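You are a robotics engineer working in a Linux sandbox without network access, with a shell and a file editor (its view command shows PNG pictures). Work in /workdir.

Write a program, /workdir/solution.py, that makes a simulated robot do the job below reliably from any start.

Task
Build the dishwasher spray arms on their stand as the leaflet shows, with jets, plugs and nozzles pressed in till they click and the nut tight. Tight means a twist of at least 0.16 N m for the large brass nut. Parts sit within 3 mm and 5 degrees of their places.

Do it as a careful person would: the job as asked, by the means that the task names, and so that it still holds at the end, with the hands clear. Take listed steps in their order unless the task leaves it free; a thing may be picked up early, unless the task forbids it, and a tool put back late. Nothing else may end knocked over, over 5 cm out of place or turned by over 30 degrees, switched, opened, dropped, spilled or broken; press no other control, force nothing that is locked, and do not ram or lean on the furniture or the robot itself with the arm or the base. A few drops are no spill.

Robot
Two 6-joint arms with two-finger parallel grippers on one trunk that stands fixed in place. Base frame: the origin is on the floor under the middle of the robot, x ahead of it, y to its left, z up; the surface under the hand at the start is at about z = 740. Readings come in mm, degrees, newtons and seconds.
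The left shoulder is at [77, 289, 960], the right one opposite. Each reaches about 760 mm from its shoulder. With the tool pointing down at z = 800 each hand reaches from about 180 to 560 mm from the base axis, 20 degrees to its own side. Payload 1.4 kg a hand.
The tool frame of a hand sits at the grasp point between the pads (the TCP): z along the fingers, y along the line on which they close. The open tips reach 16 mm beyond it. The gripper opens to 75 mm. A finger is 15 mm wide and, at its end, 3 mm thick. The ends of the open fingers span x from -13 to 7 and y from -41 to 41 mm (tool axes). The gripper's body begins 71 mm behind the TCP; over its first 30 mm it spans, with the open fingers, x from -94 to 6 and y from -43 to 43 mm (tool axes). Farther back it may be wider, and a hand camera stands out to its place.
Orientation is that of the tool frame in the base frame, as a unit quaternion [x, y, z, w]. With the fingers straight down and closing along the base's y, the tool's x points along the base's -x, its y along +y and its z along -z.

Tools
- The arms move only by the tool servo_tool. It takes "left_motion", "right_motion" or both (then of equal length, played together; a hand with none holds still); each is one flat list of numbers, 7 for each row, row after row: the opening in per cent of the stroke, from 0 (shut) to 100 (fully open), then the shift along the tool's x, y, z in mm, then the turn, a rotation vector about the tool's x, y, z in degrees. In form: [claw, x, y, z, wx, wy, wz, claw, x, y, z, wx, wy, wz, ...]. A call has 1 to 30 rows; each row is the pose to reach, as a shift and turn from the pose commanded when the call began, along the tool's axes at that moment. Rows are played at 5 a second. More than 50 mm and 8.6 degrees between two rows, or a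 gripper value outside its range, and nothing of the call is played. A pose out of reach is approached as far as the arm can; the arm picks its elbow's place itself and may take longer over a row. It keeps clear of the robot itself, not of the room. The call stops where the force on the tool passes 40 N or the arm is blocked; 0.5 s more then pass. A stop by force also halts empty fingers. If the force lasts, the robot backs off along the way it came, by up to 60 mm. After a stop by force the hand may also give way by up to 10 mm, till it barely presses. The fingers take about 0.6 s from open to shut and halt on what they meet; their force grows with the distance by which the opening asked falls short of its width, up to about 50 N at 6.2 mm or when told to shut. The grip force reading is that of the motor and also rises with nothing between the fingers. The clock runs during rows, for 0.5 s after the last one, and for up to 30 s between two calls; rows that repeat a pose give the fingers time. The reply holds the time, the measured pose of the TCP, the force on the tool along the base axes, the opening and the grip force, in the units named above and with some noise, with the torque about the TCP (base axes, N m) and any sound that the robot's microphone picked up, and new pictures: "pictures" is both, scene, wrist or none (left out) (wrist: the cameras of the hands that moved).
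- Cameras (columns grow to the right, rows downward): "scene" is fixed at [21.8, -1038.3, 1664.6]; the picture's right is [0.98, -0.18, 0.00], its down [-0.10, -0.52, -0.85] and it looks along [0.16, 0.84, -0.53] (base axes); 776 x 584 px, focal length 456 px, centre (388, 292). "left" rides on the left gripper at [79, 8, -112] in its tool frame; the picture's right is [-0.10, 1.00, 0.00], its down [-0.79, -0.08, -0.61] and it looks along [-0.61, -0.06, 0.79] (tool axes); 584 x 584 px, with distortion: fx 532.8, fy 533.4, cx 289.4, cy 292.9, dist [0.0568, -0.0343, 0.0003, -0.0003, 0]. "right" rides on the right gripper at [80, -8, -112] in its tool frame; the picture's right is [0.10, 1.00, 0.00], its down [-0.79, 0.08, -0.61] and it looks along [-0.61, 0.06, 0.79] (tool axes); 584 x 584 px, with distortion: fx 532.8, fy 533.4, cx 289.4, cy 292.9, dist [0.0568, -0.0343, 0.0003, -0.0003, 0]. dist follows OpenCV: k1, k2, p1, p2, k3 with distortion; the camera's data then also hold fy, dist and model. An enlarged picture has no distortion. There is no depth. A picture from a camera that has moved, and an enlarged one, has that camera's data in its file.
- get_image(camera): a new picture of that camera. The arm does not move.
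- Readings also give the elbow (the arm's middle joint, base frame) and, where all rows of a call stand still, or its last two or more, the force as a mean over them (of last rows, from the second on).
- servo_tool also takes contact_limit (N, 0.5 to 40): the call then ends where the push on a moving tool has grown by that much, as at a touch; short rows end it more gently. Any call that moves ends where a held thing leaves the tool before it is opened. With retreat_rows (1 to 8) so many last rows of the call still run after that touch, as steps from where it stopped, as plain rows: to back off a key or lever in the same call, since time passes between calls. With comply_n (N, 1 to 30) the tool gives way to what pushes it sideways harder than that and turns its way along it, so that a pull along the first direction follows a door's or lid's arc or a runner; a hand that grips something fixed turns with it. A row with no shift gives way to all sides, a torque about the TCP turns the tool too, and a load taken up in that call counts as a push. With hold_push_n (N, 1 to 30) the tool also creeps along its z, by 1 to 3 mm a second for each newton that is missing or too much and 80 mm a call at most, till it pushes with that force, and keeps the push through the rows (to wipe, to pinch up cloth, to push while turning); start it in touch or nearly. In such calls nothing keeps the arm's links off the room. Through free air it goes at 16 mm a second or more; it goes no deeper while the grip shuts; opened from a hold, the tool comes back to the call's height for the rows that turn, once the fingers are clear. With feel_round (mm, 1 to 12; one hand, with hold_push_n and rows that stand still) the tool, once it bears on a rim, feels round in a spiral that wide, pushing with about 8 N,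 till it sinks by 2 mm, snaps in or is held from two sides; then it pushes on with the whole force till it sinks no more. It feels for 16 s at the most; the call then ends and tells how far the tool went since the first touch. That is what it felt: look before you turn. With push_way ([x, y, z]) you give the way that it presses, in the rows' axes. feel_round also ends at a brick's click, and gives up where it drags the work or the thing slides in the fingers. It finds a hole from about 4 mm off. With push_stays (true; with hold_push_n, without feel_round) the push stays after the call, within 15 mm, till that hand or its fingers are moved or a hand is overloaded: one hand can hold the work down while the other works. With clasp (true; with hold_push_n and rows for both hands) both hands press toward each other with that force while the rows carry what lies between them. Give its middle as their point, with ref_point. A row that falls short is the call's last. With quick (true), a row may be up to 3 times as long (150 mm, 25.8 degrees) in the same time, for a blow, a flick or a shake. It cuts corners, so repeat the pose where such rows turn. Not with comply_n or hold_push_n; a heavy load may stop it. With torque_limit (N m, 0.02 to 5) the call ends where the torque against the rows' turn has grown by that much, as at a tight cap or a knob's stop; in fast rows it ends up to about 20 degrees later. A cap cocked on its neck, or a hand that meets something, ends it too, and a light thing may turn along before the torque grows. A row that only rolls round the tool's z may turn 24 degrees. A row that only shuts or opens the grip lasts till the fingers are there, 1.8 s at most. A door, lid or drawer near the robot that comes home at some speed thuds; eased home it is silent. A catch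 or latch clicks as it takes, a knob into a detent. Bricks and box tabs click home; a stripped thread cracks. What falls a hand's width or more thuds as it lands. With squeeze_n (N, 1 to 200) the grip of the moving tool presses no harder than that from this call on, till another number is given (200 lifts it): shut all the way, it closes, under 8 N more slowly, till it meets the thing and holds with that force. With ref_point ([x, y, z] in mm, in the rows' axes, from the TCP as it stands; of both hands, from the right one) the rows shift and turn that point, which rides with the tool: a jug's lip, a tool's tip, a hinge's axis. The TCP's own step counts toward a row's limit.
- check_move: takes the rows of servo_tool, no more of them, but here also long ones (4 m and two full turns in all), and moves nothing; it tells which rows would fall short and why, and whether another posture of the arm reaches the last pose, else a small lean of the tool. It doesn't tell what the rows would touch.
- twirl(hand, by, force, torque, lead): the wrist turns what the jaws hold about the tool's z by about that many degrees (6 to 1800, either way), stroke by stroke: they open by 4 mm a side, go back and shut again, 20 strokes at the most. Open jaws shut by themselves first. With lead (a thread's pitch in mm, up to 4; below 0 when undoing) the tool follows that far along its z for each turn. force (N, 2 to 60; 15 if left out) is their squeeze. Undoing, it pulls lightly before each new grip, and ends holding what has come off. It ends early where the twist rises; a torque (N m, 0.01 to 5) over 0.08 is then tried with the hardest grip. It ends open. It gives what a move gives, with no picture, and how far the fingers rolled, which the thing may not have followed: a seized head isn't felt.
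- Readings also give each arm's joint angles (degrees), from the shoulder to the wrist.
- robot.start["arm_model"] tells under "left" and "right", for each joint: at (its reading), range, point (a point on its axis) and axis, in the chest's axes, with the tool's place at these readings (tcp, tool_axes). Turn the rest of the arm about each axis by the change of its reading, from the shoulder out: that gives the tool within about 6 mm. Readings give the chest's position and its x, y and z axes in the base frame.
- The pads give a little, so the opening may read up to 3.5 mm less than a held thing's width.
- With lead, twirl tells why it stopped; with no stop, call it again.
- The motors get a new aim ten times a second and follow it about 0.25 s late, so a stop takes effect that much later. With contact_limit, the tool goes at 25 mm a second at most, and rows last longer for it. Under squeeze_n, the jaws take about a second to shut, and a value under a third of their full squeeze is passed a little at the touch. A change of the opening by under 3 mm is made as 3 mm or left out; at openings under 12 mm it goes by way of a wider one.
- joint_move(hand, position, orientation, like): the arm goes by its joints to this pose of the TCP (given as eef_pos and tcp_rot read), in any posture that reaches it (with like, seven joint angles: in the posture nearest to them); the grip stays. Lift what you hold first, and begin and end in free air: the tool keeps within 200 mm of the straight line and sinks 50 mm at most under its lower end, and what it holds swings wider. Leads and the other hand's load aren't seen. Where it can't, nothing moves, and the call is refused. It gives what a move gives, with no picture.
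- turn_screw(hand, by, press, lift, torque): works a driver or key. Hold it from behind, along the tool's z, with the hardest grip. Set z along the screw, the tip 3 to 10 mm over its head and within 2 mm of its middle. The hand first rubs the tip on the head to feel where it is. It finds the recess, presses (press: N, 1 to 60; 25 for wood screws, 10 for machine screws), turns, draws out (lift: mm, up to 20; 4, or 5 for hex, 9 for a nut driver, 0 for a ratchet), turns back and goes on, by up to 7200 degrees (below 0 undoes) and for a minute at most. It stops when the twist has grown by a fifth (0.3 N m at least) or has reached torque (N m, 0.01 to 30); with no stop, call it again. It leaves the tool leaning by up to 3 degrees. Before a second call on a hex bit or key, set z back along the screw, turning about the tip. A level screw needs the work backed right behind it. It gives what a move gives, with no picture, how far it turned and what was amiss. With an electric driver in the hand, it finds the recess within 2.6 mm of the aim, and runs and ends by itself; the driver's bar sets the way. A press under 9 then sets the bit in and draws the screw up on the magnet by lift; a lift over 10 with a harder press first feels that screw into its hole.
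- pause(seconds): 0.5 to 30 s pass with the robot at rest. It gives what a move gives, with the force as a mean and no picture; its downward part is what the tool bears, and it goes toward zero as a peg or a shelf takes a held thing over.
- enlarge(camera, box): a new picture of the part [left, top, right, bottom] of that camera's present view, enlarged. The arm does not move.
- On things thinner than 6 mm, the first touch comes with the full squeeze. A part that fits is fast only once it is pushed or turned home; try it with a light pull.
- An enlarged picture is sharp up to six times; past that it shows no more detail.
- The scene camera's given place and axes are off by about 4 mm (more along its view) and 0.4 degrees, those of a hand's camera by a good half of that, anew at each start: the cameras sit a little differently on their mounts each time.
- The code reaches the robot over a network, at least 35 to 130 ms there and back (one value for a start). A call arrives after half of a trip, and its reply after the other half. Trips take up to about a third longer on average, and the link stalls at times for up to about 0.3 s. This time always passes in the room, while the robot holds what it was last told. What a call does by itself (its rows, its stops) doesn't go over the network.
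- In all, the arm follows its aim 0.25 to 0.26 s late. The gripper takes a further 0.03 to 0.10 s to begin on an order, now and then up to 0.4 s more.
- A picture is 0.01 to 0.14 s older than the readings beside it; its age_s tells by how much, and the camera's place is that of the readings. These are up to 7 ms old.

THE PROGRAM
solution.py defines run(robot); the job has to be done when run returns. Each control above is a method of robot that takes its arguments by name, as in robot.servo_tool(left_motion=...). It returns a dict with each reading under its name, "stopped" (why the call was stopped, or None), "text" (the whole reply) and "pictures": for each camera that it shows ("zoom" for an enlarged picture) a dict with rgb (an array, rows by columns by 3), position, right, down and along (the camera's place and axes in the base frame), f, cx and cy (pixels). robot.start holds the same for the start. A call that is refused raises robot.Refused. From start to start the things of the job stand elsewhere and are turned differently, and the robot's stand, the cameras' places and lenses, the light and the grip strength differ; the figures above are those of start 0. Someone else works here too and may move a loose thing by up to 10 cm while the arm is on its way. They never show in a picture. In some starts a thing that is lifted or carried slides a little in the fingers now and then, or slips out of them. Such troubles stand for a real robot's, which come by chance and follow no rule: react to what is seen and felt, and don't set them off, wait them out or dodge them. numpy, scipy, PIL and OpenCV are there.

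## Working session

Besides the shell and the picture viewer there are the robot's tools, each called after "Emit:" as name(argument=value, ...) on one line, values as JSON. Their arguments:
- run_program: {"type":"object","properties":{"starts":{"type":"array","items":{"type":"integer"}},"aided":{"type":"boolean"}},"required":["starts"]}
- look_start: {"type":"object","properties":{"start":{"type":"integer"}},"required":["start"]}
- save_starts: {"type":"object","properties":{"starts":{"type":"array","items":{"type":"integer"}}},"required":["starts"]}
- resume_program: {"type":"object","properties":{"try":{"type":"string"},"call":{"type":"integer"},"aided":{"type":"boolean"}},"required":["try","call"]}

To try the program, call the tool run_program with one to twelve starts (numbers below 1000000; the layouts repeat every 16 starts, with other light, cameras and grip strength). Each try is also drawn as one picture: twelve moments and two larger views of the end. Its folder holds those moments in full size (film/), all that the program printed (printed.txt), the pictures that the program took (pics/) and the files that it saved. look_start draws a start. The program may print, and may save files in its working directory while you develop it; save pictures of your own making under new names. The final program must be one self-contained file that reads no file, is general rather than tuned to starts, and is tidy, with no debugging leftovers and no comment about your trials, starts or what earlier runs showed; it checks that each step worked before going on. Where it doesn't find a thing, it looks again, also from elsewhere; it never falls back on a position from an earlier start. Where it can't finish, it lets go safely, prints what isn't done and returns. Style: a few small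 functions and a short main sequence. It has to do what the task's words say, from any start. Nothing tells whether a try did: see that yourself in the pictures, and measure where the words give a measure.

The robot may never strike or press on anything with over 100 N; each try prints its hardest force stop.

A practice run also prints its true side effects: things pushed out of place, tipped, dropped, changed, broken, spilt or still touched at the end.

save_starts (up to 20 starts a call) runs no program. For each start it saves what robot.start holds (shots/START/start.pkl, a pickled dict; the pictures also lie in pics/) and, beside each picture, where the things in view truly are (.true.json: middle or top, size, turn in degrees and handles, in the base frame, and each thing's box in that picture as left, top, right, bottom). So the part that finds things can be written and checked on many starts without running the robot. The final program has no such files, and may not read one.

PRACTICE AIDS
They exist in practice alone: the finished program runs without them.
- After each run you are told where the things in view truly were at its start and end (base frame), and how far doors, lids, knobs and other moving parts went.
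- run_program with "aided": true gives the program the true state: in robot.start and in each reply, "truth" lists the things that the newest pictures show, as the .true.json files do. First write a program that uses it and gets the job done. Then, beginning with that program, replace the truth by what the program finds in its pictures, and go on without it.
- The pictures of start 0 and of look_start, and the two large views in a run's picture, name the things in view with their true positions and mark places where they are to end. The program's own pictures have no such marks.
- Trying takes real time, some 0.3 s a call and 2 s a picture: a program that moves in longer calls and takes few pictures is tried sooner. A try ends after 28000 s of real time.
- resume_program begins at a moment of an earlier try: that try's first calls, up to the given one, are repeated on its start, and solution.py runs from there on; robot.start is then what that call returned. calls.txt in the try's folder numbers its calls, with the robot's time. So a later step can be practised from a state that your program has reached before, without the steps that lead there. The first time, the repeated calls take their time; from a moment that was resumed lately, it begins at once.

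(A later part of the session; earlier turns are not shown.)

```bash
cd /workdir; cat src/c_fit.py src/d_world.py
```

```text
# ---------------------------------------------------------------- things in pictures

def circle(radius, height, x=0.0, count=36):
    angles = np.arange(count) * 2 * np.pi / count
    return np.column_stack([x + radius * np.cos(angles), radius * np.sin(angles), np.full(count, float(height))])


def turned(*profile):
    return np.vstack([circle(radius, height) for radius, height in profile])


def block(x, y, low, high, middle=0.0):
    return np.array(list(itertools.product((-x, x), (middle - y, middle + y), (low, high))), float)


def solid(body):
    """A body as a box or a cylinder: (inverse pose, half sizes, radius of the upright edges)."""
    low, high = body.min(0), body.max(0)
    rounding = 0 if len(body) == 8 else (high - low)[0] / 2
    return pose(-(low + high) / 2), (high - low) / 2 - (rounding, rounding, 0), rounding


class Shape:
    """A thing's looks: convex bodies, of which the first `coloured` have its colour, and rims.

    A rim is a loop of points, whether it faces up or down, and "hole" if it is darker inside.
    """

    def __init__(self, name, colour, bodies, rims=(), coloured=9, width=None, holes=(), inserts=(), weight=0.0):
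        self.name, self.colour, self.bodies, self.rims = name, colour, bodies, list(rims)
        self.holes, self.inserts, self.is_arm = holes, inserts, bool(holes or inserts)
        self.coloured, self.weight = coloured if colour else 0, weight
        self.cloud = np.vstack(bodies)
        self.radius = norm(self.cloud[:, :2]).max()
        self.bottom, self.top = self.cloud[:, 2].min(), self.cloud[:, 2].max()
        self.width = width or 2 * self.radius
        self.solids = [solid(body) for body in bodies]


COLOURS = {"blue": (218, 26, 0.2), "red": (4, 12, 0.3), "warm": (42, 26, 0.42), "yellow": (52, 18, 0.36),
           "orange": (26, 20, 0.3), "brass": (48, 17, 0.3), "green": (128, 36, 0.13), "teal": (185, 28, 0.12)}


def tint(rgb, colour):
    """How well pixels match a colour (hue, its tolerance, least saturation), from 0 to 1."""
    hue, tolerance, least = COLOURS[colour]
    hsv = cv2.cvtColor(np.float32(rgb) + 2, cv2.COLOR_RGB2HSV)
    off = abs((hsv[..., 0] - hue + 180) % 360 - 180)
    saturation = hsv[..., 1] * hsv[..., 2] / (hsv[..., 2] + 8)
    return np.clip(0.5 + np.minimum((saturation / least - 1) * 2, (1 - off / tolerance) * 2), 0, 1)


def edge_points(view, shape, T):
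    """Points (in the thing's frame) of the edges that should show, their outward normals, and their kinds."""
    hulls = [body[cv2.convexHull(np.float32(view.pixels(carry(T, body))), returnPoints=False).ravel()]
             for body in (view.trimmed(T, body) for body in shape.bodies)]
    eye, scale = carry(inverse(T), view.eye), view.scale(T[:3, 3])
    loops = [(hull, 0, "outline" if i < shape.coloured else "any") for i, hull in enumerate(hulls)]
    loops += [rim for rim in shape.rims if rim[1] * unit(eye - rim[0].mean(0))[2] > 0.12]
    points, normals, kinds = [], [], []
    for loop, facing, kind in loops:
        loop = view.trimmed(T, np.vstack([loop, loop[:1]]))
        corners = view.pixels(carry(T, loop))
        sides = np.diff(corners, axis=0)
        way = np.r_[0, np.cumsum(norm(sides))]
        stops = np.linspace(0, way[-1], int(np.clip(way[-1] / max(scale, 3), 10, 900)), endpoint=False) + 1e-3
        spots = np.column_stack([np.interp(stops, way, c) for c in loop.T])
        pixels = view.pixels(carry(T, spots))
        outward = unit(sides[np.searchsorted(way, stops) - 1] @ [[0, -1], [1, 0]])
        outward *= np.sign(np.sum(outward * (pixels - pixels.mean(0))))
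        shown = np.nonzero(sample(view.free, pixels, cv2.INTER_NEAREST))[0]
        spots, pixels, outward = (values[shown[::len(shown) // 120 + 1]] for values in (spots, pixels, outward))
        seen = np.ones(len(spots), bool)
        for hull, body in zip(hulls, shape.bodies):
            above = (body[:, 2].min() + body[:, 2].max()) / 2 - loop[:, 2].mean()
            if len(spots) and (facing * above > 0 if facing else above > -11):
                polygon = np.float32(view.pixels(carry(T, hull)))
                seen &= [cv2.pointPolygonTest(polygon, tuple(p), False) < 0 for p in pixels + outward * (1 + 0.2 * scale)]
        points.append(spots[seen])
        normals.append(outward[seen])
        kinds += [kind] * seen.sum()
    return np.vstack(points), np.vstack(normals), np.array(kinds)


def find_edges(view, pixels, normals, kinds, colour, reach, least):
    """How far off along its normal each edge really is, and how clear it is (nan where it is hidden)."""
    step = max(reach / 12, 0.5)
    offsets = np.arange(-15, 16) * step
    grid = pixels[:, None] + normals[:, None] * offsets[:, None]
    along = normals[:, None, ::-1] * (1, -1) * max(step, 1)
    strip = np.mean([sample(view.smooth, grid + along * k) for k in (-2, -1, 0, 1, 2)], axis=0)
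    free = sample(view.free, grid, cv2.INTER_NEAREST) > 0
    slope = (strip[:, 4:] + strip[:, 3:-1] - strip[:, 1:-3] - strip[:, :-4]) / 2
    strength = norm(slope)
    gate = np.where((kinds == "hole")[:, None], slope.sum(2) > 0, 1.0)
    if colour:
        match = np.pad(tint(strip, colour), ((0, 0), (2, 2)), "edge")
        gate = np.where((kinds == "outline")[:, None], np.clip(match[:, :-8] - match[:, 8:], least, 1), gate)
    peak = (strength[:, 1:-1] >= strength[:, :-2]) & (strength[:, 1:-1] > strength[:, 2:])
    clear = (gate * strength / (strength + 25))[:, 1:-1] * peak * (free[:, :-6] & free[:, 6:])
    index = np.argmax(clear * np.exp(-0.7 * (offsets[3:-3] / reach) ** 2), axis=1)
    rows = np.arange(len(index))
    a, b, c = (strength[rows, index + k] for k in range(3))
    shift = offsets[3:-3][index] + step * np.clip(0.5 * (c - a) / np.maximum(2 * b - a - c, 1e-6), -0.5, 0.5)
    return shift, np.where(free[:, 12] & free[:, 18], clear[rows, index], np.nan)


def clearness(view, shape, T, reach):
    """How clearly there are edges within this reach of where a pose puts them."""
    points, normals, kinds = edge_points(view, shape, T)
    if len(points) < 8:
        return 0
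    _, clear = find_edges(view, view.pixels(carry(T, points)), normals, kinds, shape.colour, reach * view.scale(T[:3, 3]), 0)
    return np.nansum(clear) / (np.isfinite(clear).sum() + 30)


def fit(views, shape, T, prior, reaches=(3, 2, 1, 0.6, 0.4)):
    """Moves a pose till the thing's edges lie on those of the pictures.

    `prior` gives further errors for a pose. Returns the pose and the share of the edges that were found.
    """
    score = 0
    for reach in reaches:
        found = []
        for view in views:
            points, normals, kinds = edge_points(view, shape, T)
            if len(points) < 8:
                return T, 0.0
            pixels, scale = view.pixels(carry(T, points)), view.scale(T[:3, 3])
            shift, clear = find_edges(view, pixels, normals, kinds, shape.colour, max(reach * scale, 2),
                                      0.6 if reach < 1 else 0.25 if reach < 2 else 0)
            use = clear > 0.15
            noise = np.hypot(0.2 * reach * scale, 0.5)
            found.append((view, points[use], normals[use] / noise, (pixels + normals * shift[:, None])[use],
                          clear[use], np.isfinite(clear).sum()))

        def misses(T):
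            return np.concatenate([np.sum((view.pixels(carry(T, points)) - pixels) * normals, 1)
                                   for view, points, normals, pixels, _, _ in found])

        clear = np.concatenate([f[4] for f in found])
        if len(clear) < 8:
            return T, 0.0
        for robust in (0.2, 1, 1):
            weights = np.sqrt(clear / (1 + robust * misses(T) ** 2))
            errors = np.array([np.r_[misses(S) * weights, prior(S)] for S in [T] + [T @ nudge for nudge in NUDGES]])
            J = (errors[1:] - errors[0]).T / 1e-3
            T = T @ twist(-np.linalg.solve(J.T @ J + np.diag([0.01] * 3 + [1] * 3), J.T @ errors[0]))
        score = np.sum(np.minimum(clear * 2.5, 1) * np.exp(-0.25 * misses(T) ** 2)) / max(sum(f[5] for f in found), 25)
    return T, score


def seek(view, shape, T, reach, prior):
    """Like fit, but first tries all shifts across the line of sight, up to this reach."""
    points, normals, _ = edge_points(view, shape, T)
    if len(points) < 8:
        return T, 0.0
    step, steps = reach / 24, np.arange(-24, 25)
    axes = frame(view.eye, T[:3, 3] - view.eye)[:3, :2]
    shifts = np.dstack(np.meshgrid(steps, steps)).reshape(-1, 2) * step @ axes.T
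    pixels = view.pixels(carry(T, points) + shifts[:, None])
    blur = max(step * view.scale(T[:3, 3]) * 0.8, 1)
    image = cv2.GaussianBlur(view.smooth, (0, 0), blur) * blur / 3
    across, down = (sample(cv2.Sobel(image, -1, *order), pixels) for order in ((1, 0), (0, 1)))
    a, b = normals[:, :1], normals[:, 1:]
    strength = np.maximum(norm(across * a + down * b) - norm(down * a - across * b), 0) * sample(view.free, pixels, cv2.INTER_NEAREST)
    total = np.float32(np.mean(strength / (strength + 14), axis=1)).reshape(len(steps), -1)
    peaks = (total * (total == cv2.dilate(total, np.ones((5, 5))))).ravel()
    fits = [fit([view], shape, pose(shifts[i]) @ T, prior, (max(3 * step, 1.2), 1, 0.6, 0.4, 0.3))
            for i in np.argsort(-peaks)[:3] if peaks[i] >= 0.75 * peaks.max()]
    return max(fits, key=best_fit)


def near(T0, shift, tilt, axes=np.eye(3)):
    """A prior that keeps a pose near T0, with these spreads (mm, degrees) along the given axes."""
    def errors(T):
        R = T[:3, :3] @ T0[:3, :3].T
        spin = np.array([R[2, 1] - R[1, 2], R[0, 2] - R[2, 0], R[1, 0] - R[0, 1]]) / 2
        return np.r_[(T[:3, 3] - T0[:3, 3]) @ axes / shift, spin @ axes / DEG / tilt]
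    return errors


def colour_mask(view, colour):
    return (tint(view.smooth, colour) > 0.5) & (view.free > 0)


def recognise(view, shape, point):
    """The pose of a small part that lies about here, whichever way up, and how well it fits."""
    if not shape.colour:
        starts = [pose(point) @ turn(axis, tilt * DEG) for axis, tilt in ((0, 0), (0, 18), (0, -18), (1, 18), (1, -18))]
        T, score = max((fit([view], shape, T, near(T, (5, 5, 4), (9, 9, 9))) for T in starts), key=best_fit)
        mouth, face = (np.median(sample(view.smooth, view.pixels(carry(T, circle(*at))))) for at in ((8.05, 4.5), (13, 5)))
        return T, score * (mouth > 0.68 * face)     # an arm's hub has a wider bore than a ring
    small, free = (cv2.resize(np.float32(image), None, None, 0.25, 0.25, cv2.INTER_AREA) for image in (view.smooth, view.free))
    colour = tint(small, shape.colour) * np.clip(small.max(2) / 60 - 0.6, 0, 1) * free
    reach = int((shape.radius + 14) * view.scale(point) / 4)

    def contrast(T, window):
        """How much more colour there is within the outline than around it, at best, and the pose for that."""
        inside = np.zeros((2 * reach + 1,) * 2, np.float32)
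        for body in shape.bodies:
            corners = (view.pixels(carry(T, body)) - view.pixels(T[:3, 3])) / 4 + reach
            cv2.fillConvexPoly(inside, cv2.convexHull(np.int32(corners * 8)), 1, shift=3)
        around = cv2.dilate(inside, np.ones((9, 9))) - inside
        answer = cv2.filter2D(colour, -1, inside / inside.sum() - 0.8 * around / around.sum(), borderType=cv2.BORDER_CONSTANT)
        _, best, _, pixel = cv2.minMaxLoc(answer * view.disc(T[:3, 3], window)[2::4, 2::4])
        return pose(view.on_plane(np.array(pixel) * 4 + 1.5, T[2, 3]), T[:3, :3]), max(best, 0)

    starts = [contrast(pose(point) @ turn(2, yaw * DEG) @ turn(1, tilt * DEG), 18)
              for tilt, yaws in ((0, [0]), (180, [0]), (90, range(0, 360, 24)), (60, range(0, 360, 40))) for yaw in yaws]
    starts = [T for T, answer in starts[:2] + sorted(starts[2:], key=best_fit)[-5:] if answer > 0.25]
    priors = [near(T, (3, 3, 3), (15, 15, 15)) for T in starts]
    rough = [(*fit([view], shape, T, prior, (2, 1.4, 1)), prior) for T, prior in zip(starts, priors)]
    fits = [fit([view], shape, T, prior, (1, 0.6, 0.4)) for T, _, prior in sorted(rough, key=best_fit)[-3:]]
    fits = [(T, score * contrast(T, 0.6)[1] ** 0.5 * (0.8 if shape is NUT and T[2, 2] < 0 else 1)) for T, score in fits]
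    return max(fits, key=best_fit, default=(pose(point), 0))


def best_fit(found):
    return found[1]


NUDGES = [twist(v) for v in np.eye(6) * 1e-3]


def push_fit(name, colour, head, stem, length, mark):
    bodies = [turned((head, -6), (head, 4), (head - 1.5, 6)),
              turned((stem, -6), (stem, -4.7 - length), (stem - 1, -6 - length))]
    rims = [(circle(head - 1.48, 6), 1, "any"), (circle(head, -6), -1, "any"), (circle(stem - 1, -6 - length), -1, "any")]
    return Shape(name, colour, bodies, rims + [(circle(mark, 6.2), 1, "any")] * (mark > 0))


def sleeve(name, colour, radius, half):
    body = turned((radius - 0.4, -half), (radius, 0.4 - half), (radius, half - 0.4), (radius - 0.4, half))
    rims = [(circle(r, way * z), way, "any") for r, z in ((7.45, half - 0.72), (radius - 0.3, half)) for way in (-1, 1)]
    return Shape(name, colour, [body], rims)


def spray_arm(name, colour, length, width, half, hub, weight, holes):
    """Holes are (place along the bar, radius, the part that belongs there)."""
    holes = [(way * x, radius, part) for x, radius, part in holes for way in (-1, 1)]
    face = half - 4
    rims = [(circle(radius, face, x), 1, "hole") for x, radius, _ in holes]
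    rims += [(circle(hub, half), 1, "any"), (circle(9, half), 1, "hole"),
             (block(length / 2, width / 2, face, face)[[0, 2, 6, 4]], 1, "any")]
    bodies = [block(length / 2, width / 2, -half, face), turned((hub, -half), (hub, half))]
    return Shape(name, colour, bodies, rims, 1, 2 * hub, [(np.array([x, 0, face]), part) for x, _, part in holes], weight=weight)


def filled(arm, hole, part):
    """The looks of a spray arm with one more part in it."""
    rims = [(loop + hole + UP * 6, 1, kind) for loop, facing, kind in part.rims if facing > 0]
    return Shape(arm.name, arm.colour, arm.bodies + [part.bodies[0] + hole + UP * 6], arm.rims + rims, 1, arm.width,
                 [entry for entry in arm.holes if entry[0][0] != hole[0]], [*arm.inserts, (hole, part)])


def colours_shown(view, arm, T):
    """For each part in a spray arm, how much of its top shows in its colour where this pose puts it."""
    tops = [(view.pixels(carry(T, hole + circle(part.radius - 3, 12))), part.colour) for hole, part in arm.inserts]
    return [tint(sample(view.smooth, pixels[None]), colour).mean() for pixels, colour in tops]


def board(name, bars):
    """Bars are (place across the board, length, the holes' radius, the holes' places)."""
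    rims = [(circle(radius, 20, x) + (0, y, 0), 1, "hole") for y, _, radius, places in bars for x in places]
    bodies = [block(100, 95, 0, 8)] + [block(length / 2, 12, 8, 20, y) for y, length, _, _ in bars]
    return Shape(name, None, bodies, rims + [(body[[1, 3, 7, 5]], 1, "any") for body in bodies])


JET = push_fit("blue jet", "blue", 7.93, 3.97, 9, 2.96)
PLUG = push_fit("red plug", "red", 10.91, 5.95, 9, 0)
NOZZLE = push_fit("yellow nozzle", "yellow", 6.94, 2.98, 8, 1.48)
SPACER = sleeve("orange spacer", "orange", 13.97, 15)
RING = sleeve("white ring", None, 17.97, 5)
NUT = Shape("brass nut", "brass", [turned((15.6, -3.45), (15.6, 7.5)), turned((11.45, -7.5), (11.45, -3.45))],
            [(circle(5.32, 7.5), 1, "hole"), (circle(15.5, 7.5), 1, "any")], width=32)
SPINDLE = Shape("spindle", None, [turned((6.93, 40), (6.93, 127.2)), turned((6.93, 127.2), (4.5, 129.6)),
                                  turned((3.8, 129.6), (3.8, 144), (3, 145))], [(circle(3, 145), 1, "any")])
STAND = Shape("stand", "teal", [turned((77.7, 0), (77.7, 12), (75.7, 14)), turned((20, 20), (20, 40)), *SPINDLE.bodies],
              [(circle(20, 40), 1, "any"), (circle(26, 14.5), 1, "any")], 1)
WASH_ARM = spray_arm("steel wash arm", None, 300, 34, 11, 20, 2.3,
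                     [(42, 4.4, JET), (74, 4.4, JET), (106, 4.4, JET), (136, 6.3, PLUG)])
RINSE_ARM = spray_arm("green rinse arm", "green", 270, 22, 8, 16, 0.6, [(60, 3.5, NOZZLE), (120, 3.5, NOZZLE)])
JET_BOARD = board("jet board", [(-59, 82, 6.8, (-25, 25)), (1, 122, 4.8, (-45, 0, 45)), (61, 122, 4.8, (-45, 0, 45))])
NOZZLE_BOARD = board("nozzle board", [(61, 166, 3.7, (-67.5, -22.5, 22.5, 67.5))])
REST = Shape("arm rest", None, [block(155, 50, 0, 8)] + [block(3, 48, 8, 14) + (x, 0, 0) for x in (-90, 90)])
PUSH_FITS = (JET, PLUG, NOZZLE)
PARTS = (*PUSH_FITS, SPACER, NUT, RING)


# ---------------------------------------------------------------- keeping clear of things

class Thing:
    def __init__(self, shape, T):
        self.shape, self.T, self.view = shape, T, None

    @property
    def place(self):
        return self.T[:3, 3]

    def top_at(self, points):
        """The height of the thing's top over these points; zero beside it."""
        heights, local = np.zeros(len(points)), carry(inverse(self.T), points)
        for to_solid, half, rounding in self.shape.solids:
            inside = norm(np.maximum(abs(carry(to_solid, local)) - half, 0)[:, :2]) <= rounding
            heights = np.maximum(heights, inside * (self.place[2] - to_solid[2, 3] + half[2]))
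        return heights

    def balls(self):
        """Balls (x, y, z, radius) that stand for the thing while it is carried."""
        radius = (self.shape.top - self.shape.bottom) / 2
        if self.shape.is_arm:
            return np.array([(x, 0, 0, radius + 4) for x in np.arange(-1, 1.01, 0.125) * self.shape.radius])
        return np.array([(0, 0, self.shape.bottom + radius, max(radius, self.shape.radius))])


FINGER_BALLS = np.array([(x, thick / 2, z, thick / 2) for z, thick, count in (
    (14.5, 3, 3), (9, 4, 4), (3, 5, 4), (-5, 7, 5), (-15, 10, 5), (-28, 16, 5), (-43, 22, 4), (-58, 28, 4))
    for x in np.linspace(z - 20.5 + thick * 0.7, 7 - thick / 2, count)])
BODY_BALLS = np.array([(x, y, -83, 16) for x in (-82, -57, -32, -7) for y in (-31, -10, 10, 31)]
                      + [(x, y, -122, 32) for x in (-70, -20) for y in (-22, 22)] + [(-44, 0, -166, 45), (35, 0, -125, 24)])
WAYS_OUT = unit([way for way in itertools.product((-1, 0, 1), (-1, 0, 1), (0, 1)) if any(way)])


def held_balls(load):
    balls = load.balls()
    return np.column_stack([carry(load.T, balls[:, :3]), balls[:, 3]])


def hand_balls(hand, gap, load=None):
    balls = [(FINGER_BALLS + (0, gap / 2, 0, 0)) * (1, side, 1, 1) for side in (-1, 1)]
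    balls += [BODY_BALLS, [(84, 8 * hand.side, -118, 26)]]
    return np.vstack(balls + ([held_balls(load)] if load else []))


class Room:
    """The distances between a hand and some things, the table among them."""

    def __init__(self, things, hand, gap=None, load=None):
        self.hand, self.balls = hand, hand_balls(hand, hand.gap if gap is None else gap, load)
        solids = [(to_solid @ inverse(thing.T), *rest) for thing in things for to_solid, *rest in thing.shape.solids]
        self.poses, self.halves, self.roundings = (np.array(column) for column in zip(*solids))
        self.spans = norm(self.halves) + self.roundings

    def gaps(self, q):
        frames = links(self.hand.base, q)
        elbow, wrist = frames[2][:3, 3], frames[3][:3, 3]
        points = np.vstack([carry(frames[6], self.balls[:, :3]), wrist, 0.7 * wrist + 0.3 * elbow, 0.4 * wrist + 0.6 * elbow])
        middle = carry(frames[6], (0, 0, -60))
        near = norm(self.poses[:, :3, :3] @ middle + self.poses[:, :3, 3]) < self.spans + 260
        poses = self.poses[near]
        local = abs(poses[:, :3, :3] @ points.T + poses[:, :3, 3:]) - self.halves[near, :, None]
        side = np.hypot(*np.maximum(local[:, :2], 0).transpose(1, 0, 2)) - self.roundings[near, None]
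        distance = np.hypot(np.maximum(side, 0), np.maximum(local[:, 2], 0)) + np.minimum(np.maximum(side, local[:, 2]), 0)
        return (distance - np.r_[self.balls[:, 3], 45, 45, 45]).min(1)

    def clearance(self, *path):
        return min(self.gaps(q).min() for q in path)

    def cost(self, T, heights=(0, 18, 45), least=0.0):
        """How awkward it is for the tool to come straight down to this pose."""
        path = []
        for height in heights:
            path.append(self.hand.solve(up(T, height), 3 * DEG))
            if path[-1] is None:
                return np.inf
        crowding = 0
        for q in path:
            gaps = self.gaps(q)
            if gaps.min() < least:
                return np.inf
            crowding = max(crowding, np.sum(np.exp(-gaps / 2)))
        return crowding + max(self.hand.strain(q) for q in path)

    def escape(self, q, margin):
        """A path on which the hand gets clear of what is near it."""
        path = [q]
        while len(path) < 12 and self.clearance(path[-1]) < margin:
            steps = [(way[2], self.hand.solve(pose(way * 10) @ self.hand.pose(path[-1]), -2 * DEG)) for way in WAYS_OUT]
            steps = [(-min(self.clearance(q), margin + 4) - 2 * rise, q) for rise, q in steps if q is not None]
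            if not steps:
                break
            path.append(min(steps, key=cheapest)[1])
        return path

    def route(self, start, goal, margin=14):
        """A path between two postures that goes up as far as it must."""
        hand, leaving, coming = self.hand, self.escape(start, margin + 3), self.escape(goal, margin + 3)[::-1]
        start, goal = leaving[-1], coming[0]
        margin = min(margin, self.clearance(start, goal) - 1.5)

        def clear(a, b):
            tools = [hand.pose(q) for q in (a, b)]
            count = int(max(norm(tools[0][:3, 3] - tools[1][:3, 3]) / 18, abs(a - b).max() / (5 * DEG))) + 1
            return all(self.clearance(q) > margin for q in np.linspace(a, b, count + 1)[1:])

        def raised(q):
            T, back = hand.pose(q), -heading(q[0])
            lifts = [hand.solve(pose(UP * up + back * out) @ T)
                     for up, out in ((30, 0), (60, 0), (50, 40), (100, 30), (100, 90), (150, 90), (60, 140), (190, 170))]
            lifts += [q - np.eye(6)[1] * angle * DEG for angle in (10, 25)]
            return [q] + [lift for lift in lifts if lift is not None and clear(q, lift)]

        pairs = [(start, goal)] if clear(start, goal) else itertools.product(raised(start), raised(goal))
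        for a, b in sorted(pairs, key=lambda pair: abs(np.diff([start, *pair, goal], axis=0)).max(1).sum()):
            if clear(a, b):
                rising = [] if a is start else hand.sweep(a, start, 25)[:-2]
                across = hand.sweep(goal, a) if b is goal else hand.sweep(b, a)[:-2] + hand.sweep(goal, b, 25)
                return leaving[1:] + rising + across + coming[1:]
        raise Trouble(f"the {hand.name} arm finds no clear way")


def slab(name, T, x, y, low, high):
    return Thing(Shape(name, None, [block(x, y, low, high)]), T)
```

```bash
cd /workdir; cat src/e_find.py src/f_bench.py
```

```text
# ---------------------------------------------------------------- finding things

def patches(mask):
    """The middle (pixels), the area and the longer side of each connected patch of a mask."""
    _, _, stats, middles = cv2.connectedComponentsWithStats(np.uint8(mask))
    return middles[1:], stats[1:, 4], stats[1:, 2:4].max(1, initial=0)


def holes_seen(view):
    grey = view.smooth.mean(2)
    middles, areas, sides = patches((grey < 0.62 * cv2.morphologyEx(grey, cv2.MORPH_CLOSE, np.ones((27, 27)))) * view.free)
    return middles[(areas > 12) & (sides < 26) & (areas > 0.3 * sides ** 2)]


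def circles_seen(view, radii, height, least):
    """The places on a level plane around which edges run at all of these radii, with their clearness."""
    steps = np.arange(-260.0, 260)
    spots = np.dstack([*np.meshgrid(steps, steps), np.zeros((520, 520))]) + view.on_plane(view.centre - (0, 60), height)
    pixels = view.pixels(spots)
    image, free = sample(view.smooth, pixels), cv2.erode(sample(view.free, pixels, cv2.INTER_NEAREST), np.ones((7, 7)))
    slope = cv2.Sobel(image, -1, 1, 0) + 1j * cv2.Sobel(image, -1, 0, 1)
    edges = np.sum(slope ** 2, 2) / (np.sum(abs(slope) ** 2, 2) + 500) * free
    answers = []
    for radius in radii:
        offsets = np.arange(-int(radius) - 3, int(radius) + 4)
        offsets = offsets + 1j * offsets[:, None]
        band = np.exp(-(abs(offsets) - radius) ** 2)
        kernel = band / band.sum() * np.exp(2j * np.angle(offsets))
        answers.append(sum(cv2.filter2D(np.float32(part(edges)), -1, np.float32(part(kernel))) for part in (np.real, np.imag)))
    clearness = np.min(answers, axis=0)
    peaks = (clearness > least) & (clearness == cv2.dilate(clearness, np.ones((25, 25))))
    return list(zip(clearness[peaks], spots[peaks]))


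def matches(clouds, pattern, yaws):
    """Level poses at which a pattern of points best covers some clouds of points on the table."""
    corner, score = np.array([-80, -900]), 0
    for cloud in clouds:
        counts = np.histogram2d(*((cloud[:, :2] - corner) / 2.5).T, (450, 720), ((-0.5, 449.5), (-0.5, 719.5)))[0]
        score += cv2.dilate(np.float32(counts > 0), np.ones((3, 3)))
    score, found = cv2.GaussianBlur(np.sqrt(score), (0, 0), 1), []
    for yaw in yaws:
        total = sum(score[i:i + 290, j:j + 560] for i, j in np.rint(carry(turn(2, yaw), pattern)[:, :2] / 2.5 + 80).astype(int))
        cell = np.unravel_index(total.argmax(), total.shape)
        found.append((-total.max(), pose(flat(corner + 2.5 * np.add(cell, 80))) @ turn(2, yaw)))
    found.sort(key=cheapest)
    best = []
    for total, T in found:
        if total < 0.75 * found[0][0] and all(norm((T - S)[:3, 3]) > 15 or T[:3, 0] @ S[:3, 0] < 0.9 for S in best):
            best.append(T)
    return best[:4]


def guesses(views, shape, height, unclaimed):
    """Level poses that a large thing may have, and the points of it that a picture should show."""
    if shape is STAND:
        found = [found for view in views for found in circles_seen(view, [76.5], height + 13, 0.12)]
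        found = [spot for _, spot in sorted(found, key=cheapest, reverse=True) if unclaimed(spot[None])]
        return [pose(flat(spot)) for spot in found[:4]], circle(70, 14)
    pattern = np.array([loop.mean(0) for loop, _, kind in shape.rims if kind == "hole" and norm(loop[0] - loop.mean(0)) < 8])
    clouds = [view.on_plane(holes_seen(view), height + pattern[0, 2]) for view in views]
    if shape.colour:
        green = [view.on_plane(np.argwhere(colour_mask(view, shape.colour))[::7, ::-1], height + 4) for view in views]
        green = np.vstack(green + [np.zeros((1, 3))])
        clouds = [cloud[norm(cloud[:, None] - green[::len(green) // 3000 + 1]).min(1) < 12] for cloud in clouds]
    yaws = np.arange(0, 180 if shape.is_arm else 360, 1.5) * DEG
    return matches([cloud[unclaimed(cloud)] for cloud in clouds], pattern, yaws), pattern


def find_fixture(views, shape, height, unclaimed):
    """The pose of a large thing whose origin lies about at this height, and how well it fits."""
    poses, pattern = guesses(views, shape, height, unclaimed)
    fits = []
    for T in poses:
        T = pose(UP * height) @ T
        best = sorted(views, key=lambda view: -view.shows(carry(T, pattern)).sum() * view.scale(T[:3, 3]))[:3]
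        best = [view for view in best if view.shows(carry(T, pattern)).mean() > 0.3]
        for roll in (0, 28, -28) if shape is RINSE_ARM else (0,):
            start = T @ pose((0, roll / 14, -abs(roll) / 6)) @ turn(0, roll * DEG)
            prior = near(start, (8, 8, 1.5 if shape.is_arm else 0.1), (12, 1, 3) if shape is RINSE_ARM else (0.1, 0.1, 3), T[:3, :3])
            fits.append(fit(best, shape, start, prior, (5, 2.5, 1.5)) if best else (T, 0))
    return max(fits, key=best_fit, default=(None, 0))


def parts_seen(view):
    """The places of what looks like a small part in a picture, each with the shapes that it may have."""
    found = [([RING], spot - UP * 5) for _, spot in circles_seen(view, [18, 8.5], TABLE + 14, 0.33)
             if np.percentile(sample(view.smooth, view.pixels(spot + circle(13, 0))).min(1), 12) > 105]
    for colour, most, shapes in (("red", 1000, [PLUG]), ("blue", 600, [JET]), ("warm", 1700, [NOZZLE, SPACER, NUT])):
        mask = cv2.morphologyEx(np.uint8(colour_mask(view, colour)), cv2.MORPH_CLOSE, np.ones((5, 5)))
        for middle, area, side in zip(*patches(mask)):
            spot = view.on_plane(middle, TABLE + 13)
            if 80 < area / view.scale(spot) ** 2 < most and side / view.scale(spot) < 62:
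                found.append((shapes, spot))
    return [(shapes, spot) for shapes, spot in found[::-1]
            if 200 < spot[0] < 760 and abs(spot[1]) < 640 and view.shows(spot + circle(13, 0)).mean() > 0.85]


# ---------------------------------------------------------------- looking about

LARGE = {STAND: 0, RINSE_ARM: 22, WASH_ARM: 25, JET_BOARD: 0, NOZZLE_BOARD: 0}      # heights over the table
LOOKOUTS = [np.array([x, y * side, TABLE]) for side in (-1, 1)
            for x, y in ((560, 70), (340, 70), (340, 270), (380, 450), (560, 440), (580, 270))]


class Bench:
    """The two hands and what is known of the things on the table."""

    def __init__(self, robot):
        self.hands = [Hand(robot, name) for name in ("left", "right")]
        self.table = slab("table", pose((600, 0, TABLE)), 900, 900, -40, 0)
        self.leaflet = self.stand = None
        self.things = [self.table]
        self.built = []             # the things that are on the spindle
        self.last_seen = {}         # for each shape, where one went missing

    def loose(self, *shapes):
        return [thing for thing in self.things if thing.shape in shapes and thing not in self.built]

    def arms(self):
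        return self.built[1:4:2]

    def forget(self, thing):
        self.things.remove(thing)
        self.last_seen[thing.shape] = flat(thing.place) + UP * TABLE

    def floor(self, points):
        """The height of what a small part would lie on at these points."""
        under = [self.table] + self.loose(STAND, JET_BOARD, NOZZLE_BOARD, REST)
        return np.max([thing.top_at(points) for thing in under], axis=0)

    def room(self, hand, *skip, gap=None):
        return Room([thing for thing in self.things if thing not in skip], hand, gap, hand.load)

    def park(self, hand):
        q = np.array([45 * hand.side, -14, 32, 62, 0, 0]) * DEG
        if abs(q - hand.q).max() > 5 * DEG:
            hand.follow(self.room(hand).route(hand.q, q))

    def travel(self, hand, q, gap=None):
        """Moves one hand to a posture, with the other one out of its way; sets its opening where there is room."""
        if q is None:
            raise Trouble(f"the {hand.name} arm cannot reach that far")
        self.park(self.hands[hand.side > 0])
        if gap not in (None, hand.gap):
            for _ in range(3):
                if min(self.room(hand, gap=passing).clearance(hand.q) for passing in np.linspace(hand.gap, gap, 4)) < 6:
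                    hand.withdraw()
            hand.gap = gap
        hand.follow(self.room(hand).route(hand.q, q))

    def sight(self, point, distance, aside):
        """A picture from above a point, with the hand turned by about `aside` from straight ahead."""
        ways = []
        for hand in self.hands:
            spot, gap = carry(hand.mount @ turn(0, 0.27 if hand.load else 0.2), UP * distance), hand.gap if hand.load else STROKE
            bias = 2 * (hand.side * point[1] < 0) + (0 if not hand.load else 20 if hand.load.shape.is_arm else -2.5)
            for azimuth, lean in itertools.product(np.arange(-90, 91, 22.5) * DEG, np.arange(-35, 46, 10) * DEG):
                q = hand.solve(placed(leaning(bearing(point - hand.base) + azimuth, lean), spot, point), 4 * DEG)
                if q is not None:
                    ways.append((bias + hand.strain(q) + lean + 0.4 * abs(azimuth - aside * hand.side), hand, q, gap))
        for _, hand, q, gap in sorted(ways, key=cheapest):
            if self.room(hand, gap=gap).clearance(q) > 15:
                self.travel(hand, q, gap)
                return hand.picture()
        raise Trouble("no place was found to look from")

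    def unclaimed(self, points):
        """Which of these points lie neither behind the leaflet nor on the stand or a spray arm."""
        local = carry(inverse(self.leaflet.T), points)
        free = (local[:, 2] < -10) | (abs(local[:, 1]) > 260)
        for thing in self.loose(WASH_ARM, RINSE_ARM):
            free &= thing.top_at(points) == 0
        return free

    def hide_known(self, view, margin):
        for thing in self.loose(*PARTS, WASH_ARM, RINSE_ARM) + self.built:
            if view.scale(thing.place) < 40:
                view.hide(thing.shape, thing.T, margin)

    def scan(self, point, aside):
        """Looks down on a point from high up, and notes the small parts that are not yet known."""
        view = self.sight(point, 370, aside)
        keep(view, 'sweep')  #D
        for shapes, spot in parts_seen(view):
            self.hide_known(view, 3)
            if view.shows(spot[None])[0] and self.unclaimed(spot[None])[0]:
                self.identify(view.hand, shapes, spot)
        view.unmask()
        return view

    def identify(self, hand, shapes, spot):
        """Takes a close look at a spot, and notes the parts of these shapes that lie there."""
        view = hand.close_up(spot + circle(37, 0))
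        for _ in range(1 if RING in shapes else 3):
            self.hide_known(view, 1.2)
            T, score, shape = max(((*recognise(view, shape, spot), shape) for shape in shapes), key=best_fit)
            if score: note('identify', shape.name, T[:3, 3], T[:3, 2], score); show(view, (shape, T), text='%s %.2f' % (shape.name[-6:], score))  #D
            if score < (0.42 if shape.colour else 0.34):
                return
            part = Thing(shape, T @ turn(0, np.pi) if shape in (RING, SPACER) and T[2, 2] < 0 else T)
            part.view = view
            self.things.append(part)

    def anchor(self):
        """Puts the parts that were just seen where their pictures show them on the table or a board."""
        for part in self.loose(*PARTS):
            view, part.view = part.view, None
            if view is None:
                continue
            ray, floor = part.place - view.eye, self.floor(part.place[None])[0]
            drop = floor - carry(part.T, part.shape.cloud)[:, 2].min()
            if abs(drop) > 19:
                self.things.remove(part)
            part.T = pose(ray / ray[2] * drop * (abs(drop) < 5)) @ part.T
            for board in self.loose(JET_BOARD, NOZZLE_BOARD):
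                T, score = fit([view], board.shape, board.T, near(board.T, (0.5, 0.5, 0.01), (0.003,) * 3), (3.5, 2, 1))
                if score > 0.3:
                    part.T = board.T @ inverse(T) @ part.T
                    note('anchor', part.shape.name, part.place, drop, (board.T - T)[:3, 3], score)  #D

    def locate(self, shape, views):
        """Notes a large thing if these pictures show it."""
        T, score = find_fixture(views, shape, TABLE + LARGE[shape], self.unclaimed)
        note('locate', shape.name, None if T is None else T[:3, 3], score)  #D
        if score > 0.25:
            self.things.append(Thing(shape, T))

    def survey(self):
        """Finds the things of the job."""
        self.things.append(unknown := slab("not yet seen", self.table.T, 900, 900, 0, 155))
        views = []
        for aside in (1.3, -1.3, 0):
            views += [self.scan(point, aside) for point in LOOKOUTS]
            for shape in LARGE:
                if not self.loose(shape):
                    self.locate(shape, views)
            if all(self.loose(shape) for shape in LARGE):
                break
        self.things.remove(unknown)
        for shape in (STAND, WASH_ARM, RINSE_ARM):
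            if not self.loose(shape):
                raise Trouble(f"the {shape.name} was not found")
        self.stand, steel, green = (self.loose(shape)[0] for shape in (STAND, WASH_ARM, RINSE_ARM))
        self.things.append(Thing(REST, steel.T @ pose((0, 30 * np.sign(carry(inverse(steel.T), green.place)[1]), -25))))
        self.anchor()

    def search(self, shape):
        """The loose things of this shape; if none is known, looks about till one is found."""
        places, views = [(point, aside) for aside in (-1.3, 0, 1.3) for point in LOOKOUTS], []
        if shape in self.last_seen:
            lost = self.last_seen[shape]
            places[:12] = sorted(places[:12], key=lambda place: norm(place[0] - lost))
            places[:0] = [(lost, 1.0), (lost, -1.0)]
        elif shape.colour in ("blue", "red"):
            places[:12] = places[11::-1]
        for point, aside in places:
            if self.loose(shape):
                break
            try:
                views.append(self.scan(point, aside))
            except Trouble:
                continue
            if shape in LARGE:
                self.locate(shape, views[-3:])
            self.anchor()
        if not self.loose(shape):
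            raise Trouble(f"no {shape.name} was found")
        return self.loose(shape)


def leaflet_postures(hand, target):
    """Postures, high over the table, that show the leaflet with every joint at many angles."""
    postures = []
    for x, y, z, roll in ((300, 60, 1120, 0), (330, 260, 1100, 75), (420, 160, 1030, -40), (330, -20, 1020, -80),
                          (430, 10, 1120, 45), (360, 330, 1000, 0), (260, 160, 1060, 100), (400, 230, 1150, -90)):
        eye = np.array([x, y * hand.side, z])
        level = frame(eye, target - eye, np.cross(UP, target - eye))
        rolled = (hand.solve(level @ turn(2, roll * hand.side * share * DEG) @ turn(0, -0.17) @ inverse(hand.mount), 2 * DEG)
                  for share in (1, 0.8, 0.6, 0.3))
        postures += [q for q in rolled if q is not None and hand.pose(q)[2, 3] > 915][:1]
    return sorted(postures, key=lambda q: q[5])


def find_leaflet(bench):
    """Looks at the leaflet from many sides, which also calibrates the arms and their cameras."""
    views = []
    for y in (110, -120, 300):
        for hand in bench.hands:
            bench.park(bench.hands[hand.side > 0])
            for q in leaflet_postures(hand, np.array([760, y, 860])):
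                hand.follow(hand.sweep(q))
                views.append(hand.picture())
        if found := calibrate(bench.hands, views):
            (_, normal), spots = found
            bench.leaflet = slab("leaflet", frame(np.median(spots, 0), normal, UP), 190, 260, -3, 20)
            bench.things.append(bench.leaflet)
            return
    raise Trouble("the leaflet was not found")
```

```bash
cd /workdir; cat src/g_plan.py src/h_handle.py
```

```text
# ---------------------------------------------------------------- choosing how to hold things

PINCH = np.array([2.0, 0.0, 11.5])      # where the fingertips hold small things
Goal = collections.namedtuple("Goal", "place leans azimuths heights")
Grasp = collections.namedtuple("Grasp", "cost hand held gap")


def holding(shape, lean):
    """A thing's pose in the tool's frame, when the fingers lean like this against its axis."""
    if shape in PUSH_FITS and abs(lean) < 65 * DEG:
        return inverse(placed(leaning(0, lean), np.array([-2, 0, 16]), UP * -1))
    depth = PINCH if shape.top < 7.9 else np.array([0, 0, 6])
    return inverse(placed(leaning(0, lean), depth, UP * max(shape.top - 6, 0) / 2 * (abs(lean) < 40 * DEG)))


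def squared(shape, held):
    """A pose in the tool's frame as the jaws leave it: in the middle, and square to the pads."""
    if abs(held[1, 2]) > 0.7:
        way = np.array([0, np.sign(held[1, 2]), 0])
        return frame(held[:3, 3] * (1, 0, 1) - way * (shape.top + shape.bottom) / 2, way, held[:3, 0])
    return frame(held[:3, 3] * (1, 0, 1), held[:3, 2] * (1, 0, 1), held[:3, 0])


def width_held(shape, held):
    return shape.top - shape.bottom if abs(held[1, 2]) > 0.7 else shape.width


def tool_poses(thing, lean, wide):
    """The tool poses that take a thing with this lean against its axis, or end to end if lean is None."""
    shape, T = thing.shape, thing.T
    if wide and abs(T[2, 2]) < 0.2:
        skewed = [Thing(shape, pose(thing.place) @ turn(2, skew * DEG) @ pose(axes=T[:3, :3])) for skew in (0, -20, 20)]
        return [tool for other in skewed for tool in tool_poses(other, lean, False)]
    if lean is None:
        middle = carry(T, UP * (shape.top + shape.bottom) / 2)
        return [placed(leaning(bearing(T[:3, 2]) + side * np.pi / 2, lean * DEG), PINCH, middle)
                for side in (-1, 1) for lean in (0, 20, 38) if abs(T[2, 2]) < 0.2]
    if shape.is_arm:
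        roll = np.arcsin(T[2, 1])
        turns = [turn(0, -roll * share) @ turn(2, spin) for spin in (0, np.pi) for share in ((0, 0.4) if abs(roll) > 0.15 else (1,))]
    elif abs(T[2, 2]) > 0.9:
        turns = [turn(2, spin * DEG) for spin in range(0, 360, 15)]
    else:
        turns = [turn(2, bearing(T[2, :3]) + spin * DEG) for spin in (0, 180, 14, -14, 166, 194)]
    poses = [T @ spin @ inverse(holding(shape, lean)) for spin in turns]
    return [tool for tool in poses if tool[2, 2] < -0.55]


class Planner:
    """Weighs the ways to take one thing and to bring it to its goal."""

    def __init__(self, bench, shape, goal):
        self.bench, self.shape, self.goal = bench, shape, goal
        self.onward = {(hand, lean): cost for hand in bench.hands for lean, extra in goal.leans.items()
                       if (cost := extra + self.setting(hand, holding(shape, lean * DEG))[0]) < np.inf}

    def setting(self, hand, held):
        """The best tool pose that holds the thing upright at the goal, after its cost."""
        room = Room(self.bench.things, hand, self.shape.width + (4 if self.shape in PUSH_FITS else 10))
        if self.shape.is_arm:
            room.balls = np.vstack([room.balls, [ball for ball in held_balls(Thing(self.shape, held)) if norm(ball[:3]) > 50]])
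        tools = [upright(held, self.goal.place, azimuth) for azimuth in self.goal.azimuths]
        return min(((room.cost(tool, self.goal.heights), tool) for tool in tools), key=cheapest)

    def grasps(self, thing, options, least=0.0):
        """For each (hand, lean) that can take the thing as it lies, the best grasp."""
        found, rooms = {}, {}
        for hand, lean in options:
            final = lean is not None and self.shape in PUSH_FITS and abs(lean) < 65
            for tool, (spare, extra) in itertools.product(tool_poses(thing, lean and lean * DEG, least < 0), ((11, 0), (5, 0.5))):
                gap = width_held(self.shape, inverse(tool) @ thing.T) + spare
                if hand.solve(tool, 3 * DEG) is None:
                    continue
                if (hand, gap) not in rooms:
                    rooms[hand, gap] = Room([other for other in self.bench.things if other is not self.subject], hand, gap)
                for rise in (0,) if final else (0, 1.5, 3):
                    cost = rooms[hand, gap].cost(up(tool, rise), least=least) + extra + 0.2 * rise + 2 * tool[2, 1] ** 2
                    if cost < found.get((hand, lean), (np.inf,))[0]:
                        found[hand, lean] = Grasp(cost, hand, inverse(up(tool, rise)) @ thing.T, gap)
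                    if cost < 2:
                        break
        return found

    def direct(self, thing, subject=None):
        """The best grasp that takes the thing straight to the goal; its cost is that of the whole way."""
        self.subject = subject or thing
        ways = [grasp._replace(cost=grasp.cost + self.onward[option]) for option, grasp in self.grasps(thing, self.onward).items()]
        return min(ways, key=cheapest, default=Grasp(np.inf, None, None, 0))

    def detour(self, thing, grasps=None):
        """The best way to lay the thing down elsewhere first: (cost, grasp, the tool's pose there)."""
        self.subject = thing
        options = list(itertools.product(self.bench.hands, [*range(-135, 136, 15), None]))
        grasps = grasps or (self.grasps(thing, options) or self.grasps(thing, options, -2.5)).values()
        others = [other for other in self.bench.things if other is not thing]
        spots, known, ways = clear_spots(self.bench, others), {}, [(np.inf, None, None)]
        for grasp in sorted(grasps, key=cheapest):
            room, held = Room(others, grasp.hand, grasp.gap), squared(self.shape, grasp.held)
            tried = [way for way in ways[1:] if way[1].hand is grasp.hand]
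            if len({id(way[1]) for way in tried}) >= 3 or grasp.cost > min(ways, key=cheapest)[0]:
                continue
            for (index, spot), azimuth in itertools.product(enumerate(spots), range(0, 360, 20)):
                tool, resting = laid_down(self.shape, held, spot, azimuth * DEG)
                cost = np.inf if tool is None else grasp.cost + room.cost(tool)
                if cost < np.inf:
                    key = index, round(bearing(resting[:3, 2]) / (10 * DEG)) * (resting[2, 2] < 0.5), round(resting[2, 2])
                    if key not in known:
                        known[key] = min(self.direct(Thing(self.shape, resting), thing).cost, 9 + abs(spot[1]) / 200)
                    ways.append((cost + known[key], grasp, tool))
        return min(ways, key=cheapest)


def upright(held, place, azimuth):
    """The tool pose that holds a thing upright at a place, with the fingers in the plane of this azimuth."""
    return pose(place) @ turn(2, azimuth - bearing(inverse(held)[:3, 1]) + np.pi / 2) @ inverse(held)


def laid_down(shape, held, spot, azimuth):
    """The tool pose that lays a held part down on a spot, and the pose that the part comes to rest in."""
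    slope = np.arctan2(*(leaning(0, 0) @ held)[[0, 2], 2])
    if abs(held[1, 2]) > 0.7:
        leans = [10 * DEG]
    elif shape in PUSH_FITS:
        leans = [slope - np.sign(slope) * tilt * DEG for tilt in (90, 105)]
    else:
        leans = [slope] + [half_turn(slope)] * (shape is not NUT) + [slope - np.sign(slope) * np.pi / 2] * int(held[2, 2] > 0)
    lean = next((lean for lean in leans if -33 * DEG < lean < 47 * DEG), min(leans, key=abs))
    if abs(lean) > 50 * DEG:
        return None, None
    axes = leaning(azimuth, lean)
    part = pose(spot, (axes @ held)[:3, :3])
    axis = part[:3, 2]
    resting = pose(spot) if abs(axis[2]) > 0.9 else frame(spot, flat(axis), UP)
    part, resting = (up(T, spot[2] - carry(T, shape.cloud)[:, 2].min()) for T in (part, resting))
    return up(part, 1.2) @ inverse(held), resting


def clear_spots(bench, things):
    """Some level places, well inside the table and apart from each other, where a part can be laid down."""
    corners = np.vstack([carry(thing.T, thing.shape.bodies[0]) for thing in bench.loose(STAND, JET_BOARD, NOZZLE_BOARD, REST)])
    hull = cv2.convexHull(np.float32(corners[:, :2]))
    grid = np.array([(x, y, 0.0) for x in range(240, 700, 12) for y in range(-520, 560, 12)
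                     if cv2.pointPolygonTest(hull, (x, y), True) > 24])
    grid[:, 2] = bench.floor(grid)
    room = np.zeros(len(grid))
    for radius in (20, 27, 35, 45):
        level = np.all([abs(bench.floor(grid + step) - grid[:, 2]) < 1 for step in circle(radius, 0, count=20)], axis=0)
        room += level * (room == (radius > 20) * room.max())
    for thing in things:
        if thing.shape in PARTS or thing.shape.is_arm or thing.shape is STAND:
            near = [norm((grid - point)[:, :2]) for point in carry(thing.T, thing.shape.cloud[::4])]
            line = carry(thing.T, np.outer(np.linspace(-1, 1, 21), (thing.shape.radius, 0, 0)))
            room[np.min(near + [norm((grid - point)[:, :2]) - 12 for point in line], axis=0) < 30] = 0
    spots = []
    for index in np.argsort(abs(grid[:, 1]) / 300 - room):
        if room[index] and all(norm(grid[index] - spot) > 75 for spot in spots):
            spots.append(grid[index])
    return spots[:14]


# ---------------------------------------------------------------- taking things and laying them down

def refit(bench, hand, thing):
    """Measures a loose thing from close by, and forgets it if it is no longer there."""
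    shape = thing.shape
    view = hand.close_up(carry(thing.T, block(1, 1, -1, 1) * min(shape.radius * 1.1 + 12, 60)))
    T, score = seek(view, shape, thing.T, 9, near(thing.T, (3, 3, 2), (3, 3, 3)))
    if score < 0.5 and shape.is_arm:     # one end may have come off its rest
        starts = [thing.T @ turn(1, pitch * DEG) for pitch in (-3, 0, 3)]
        T, score = max((fit([view], shape, S, near(S, (4, 4, 3), (5, 5, 5)), (6, 4, 3, 2, 1, 0.6, 0.4)) for S in starts), key=best_fit)
    elif score < 0.5:
        again, sure = recognise(view, shape, thing.place)
        if sure > max(score, 0.42) and between(again[:3, 2], thing.T[:3, 2]) < 15 * DEG and norm(again[:3, 3] - thing.place) < 9:
            T, score = frame(again[:3, 3], again[:3, 2], thing.T[:3, 0]), sure
    note('refit', shape.name, T[:3, 3], T[:3, 3] - thing.place, rotvec(T @ inverse(thing.T)) / DEG, score); show(view, (shape, T), text='refit %.2f' % score)  #D
    if score < 0.4:
        bench.forget(thing)
        raise Trouble(f"the {shape.name} is not where it was")
    thing.T = T


def refit_load(hand, view=None):
    """Measures how the held thing sits in the fingers, and gives the picture with the thing masked."""
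    load = hand.load
    if abs(hand.opening + 1.5 - width_held(load.shape, load.T)) > 4.5:
        raise Trouble(f"the {load.shape.name} is not held properly")
    view = view or hand.close_up(carry(hand.pose() @ load.T, block(1, 1, -1, 1) * min(load.shape.radius * 1.2 + 8, 45)))
    view.free[:] = 1
    start, fits = view.tool @ load.T, []
    for x, z, tilt in ((0, 0, 0), (0, 3, 0), (3, 0, 0), (-3, 0, 0), (0, 0, 15), (0, 0, -15), (0, 6, 0)):
        T = view.tool @ pose(load.place + (x, 0, z)) @ turn(1, tilt * DEG) @ pose(axes=load.T[:3, :3])
        fits.append(fit([view], load.shape, T, near(T, (2, 0.8, 2), (1, 4, 1), view.tool[:3, :3]), (2.5, 1.5, 1, 0.6, 0.4, 0.3)))
        if fits[-1][1] > 0.55:
            break
    T, score = max(fits, key=best_fit)
    note('load', load.shape.name, carry(inverse(view.tool), T[:3, 3]), carry(inverse(view.tool), T[:3, 3]) - load.place, rotvec(inverse(view.tool) @ T @ inverse(load.T)) / DEG, score, len(fits), hand.opening); view.load = (load.shape, T)  #D
    if score < 0.3:
        show(view, view.load, text='bad load %.2f' % score)  #D
        raise Trouble(f"the {load.shape.name} is not held properly")
    load.T = inverse(view.tool) @ T
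    view.unmask(0.6)
    return view


def pick(bench, thing, grasp):
    hand = grasp.hand
    bench.travel(hand, hand.solve(up(thing.T @ inverse(grasp.held), 45)), grasp.gap)
    refit(bench, hand, thing)
    tool = thing.T @ inverse(grasp.held)
    hand.glide(up(tool, 16))
    hand.settle(up(tool, 16), PINCH, 1.4, UP, 3, tries=4)
    hand.glide(up(tool, 1.5), pace=6)
    left = hand.settle(tool, PINCH, 1.0, tool[:3, 1], 2, tries=4)
    hand.grip(0, 200)
    note('gripped', hand.name, left, hand.opening, (hand.pose() - tool)[:3, 3])  #D
    bench.forget(thing)
    hand.load, hand.taken = Thing(thing.shape, squared(thing.shape, inverse(hand.pose()) @ thing.T)), tool
    if abs(hand.opening + 1.5 - width_held(thing.shape, grasp.held)) > 4:
        hand.load = None
        hand.grip(grasp.gap)
    hand.slide(UP * 40)
    if not hand.load:
        raise Trouble(f"the fingers missed the {thing.shape.name}")
    v = refit_load(hand)
    show(v, v.load, text='load')  #D


def release(hand, spare=10):
    """Opens the fingers and draws them back. Gives the thing as it was let go."""
    thing = hand.load
    gap, thing.T, hand.load = width_held(thing.shape, thing.T) + spare, hand.pose() @ thing.T, None
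    hand.grip(gap)
    hand.withdraw()
    return thing


def set_down(bench, hand, tool, spare=10):
    bench.travel(hand, hand.solve(up(tool, 40)))
    hand.glide(up(tool, 1), pace=7)
    hand.settle(tool, PINCH, 2.0, tries=2)
    return release(hand, spare)


def lay_down(bench, grasp, tool):
    """Lays the held part down where the planned grasp would have put it, and finds it again."""
    hand, shape = grasp.hand, grasp.hand.load.shape
    planned = tool @ squared(shape, grasp.held)
    lowest = carry(planned, shape.cloud)[:, 2].min()
    tool = up(tool, max(lowest - carry(tool @ hand.load.T, shape.cloud)[:, 2].min(), -1))
    spot = bench.last_seen[shape] = set_down(bench, hand, tool, grasp.gap - width_held(shape, grasp.held)).place
    bench.identify(hand, [shape], spot)
    bench.anchor()


def fetch(bench, shape, goal):
    """Gets a thing into a hand so that it can be brought to the goal. Gives the hand and its pose there."""
    for _ in range(6):
        hand = next((hand for hand in bench.hands if hand.load), None)
        things = [] if hand else bench.search(shape)
        planner = Planner(bench, shape, goal)
        if not planner.onward:
            raise Trouble(f"the place of the {shape.name} is out of reach")
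        if hand:
            cost, tool = planner.setting(hand, hand.load.T)
            lean = np.arctan2(*-hand.load.T[[0, 2], 2]) / DEG
            note('setting', hand.name, cost, lean)  #D
            if cost < np.inf and min(goal.leans) - 14 < lean < max(goal.leans) + 14:
                return hand, tool
            _, grasp, tool = planner.detour(hand.load, [Grasp(0, hand, hand.load.T, width_held(shape, hand.load.T) + 8)])
        else:
            grasp, thing = min(((planner.direct(thing), thing) for thing in things), key=lambda way: way[0].cost)
            tool, best = None, grasp.cost - 1.5
            note('direct', shape.name, thing.place, grasp.cost, grasp.hand and grasp.hand.name)  #D
            for other in sorted(things, key=lambda thing: norm(thing.place - goal.place)) * (shape in PARTS):
                if best > 3.5 + 6 * (tool is not None) and (way := planner.detour(other))[0] < best:
                    (best, grasp, tool), thing = way, other
                    note('detour', thing.place, best, grasp.cost, grasp.hand.name, tool[:3, 3])  #D
            if grasp.hand is None:
                raise Trouble(f"no way was found to take the {shape.name}")
            pick(bench, thing, grasp)
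        if tool is not None:
            lay_down(bench, grasp, tool)
        elif hand:
            raise Trouble(f"no place was found for the {shape.name}")
    raise Trouble(f"the {shape.name} could not be turned the right way")
```

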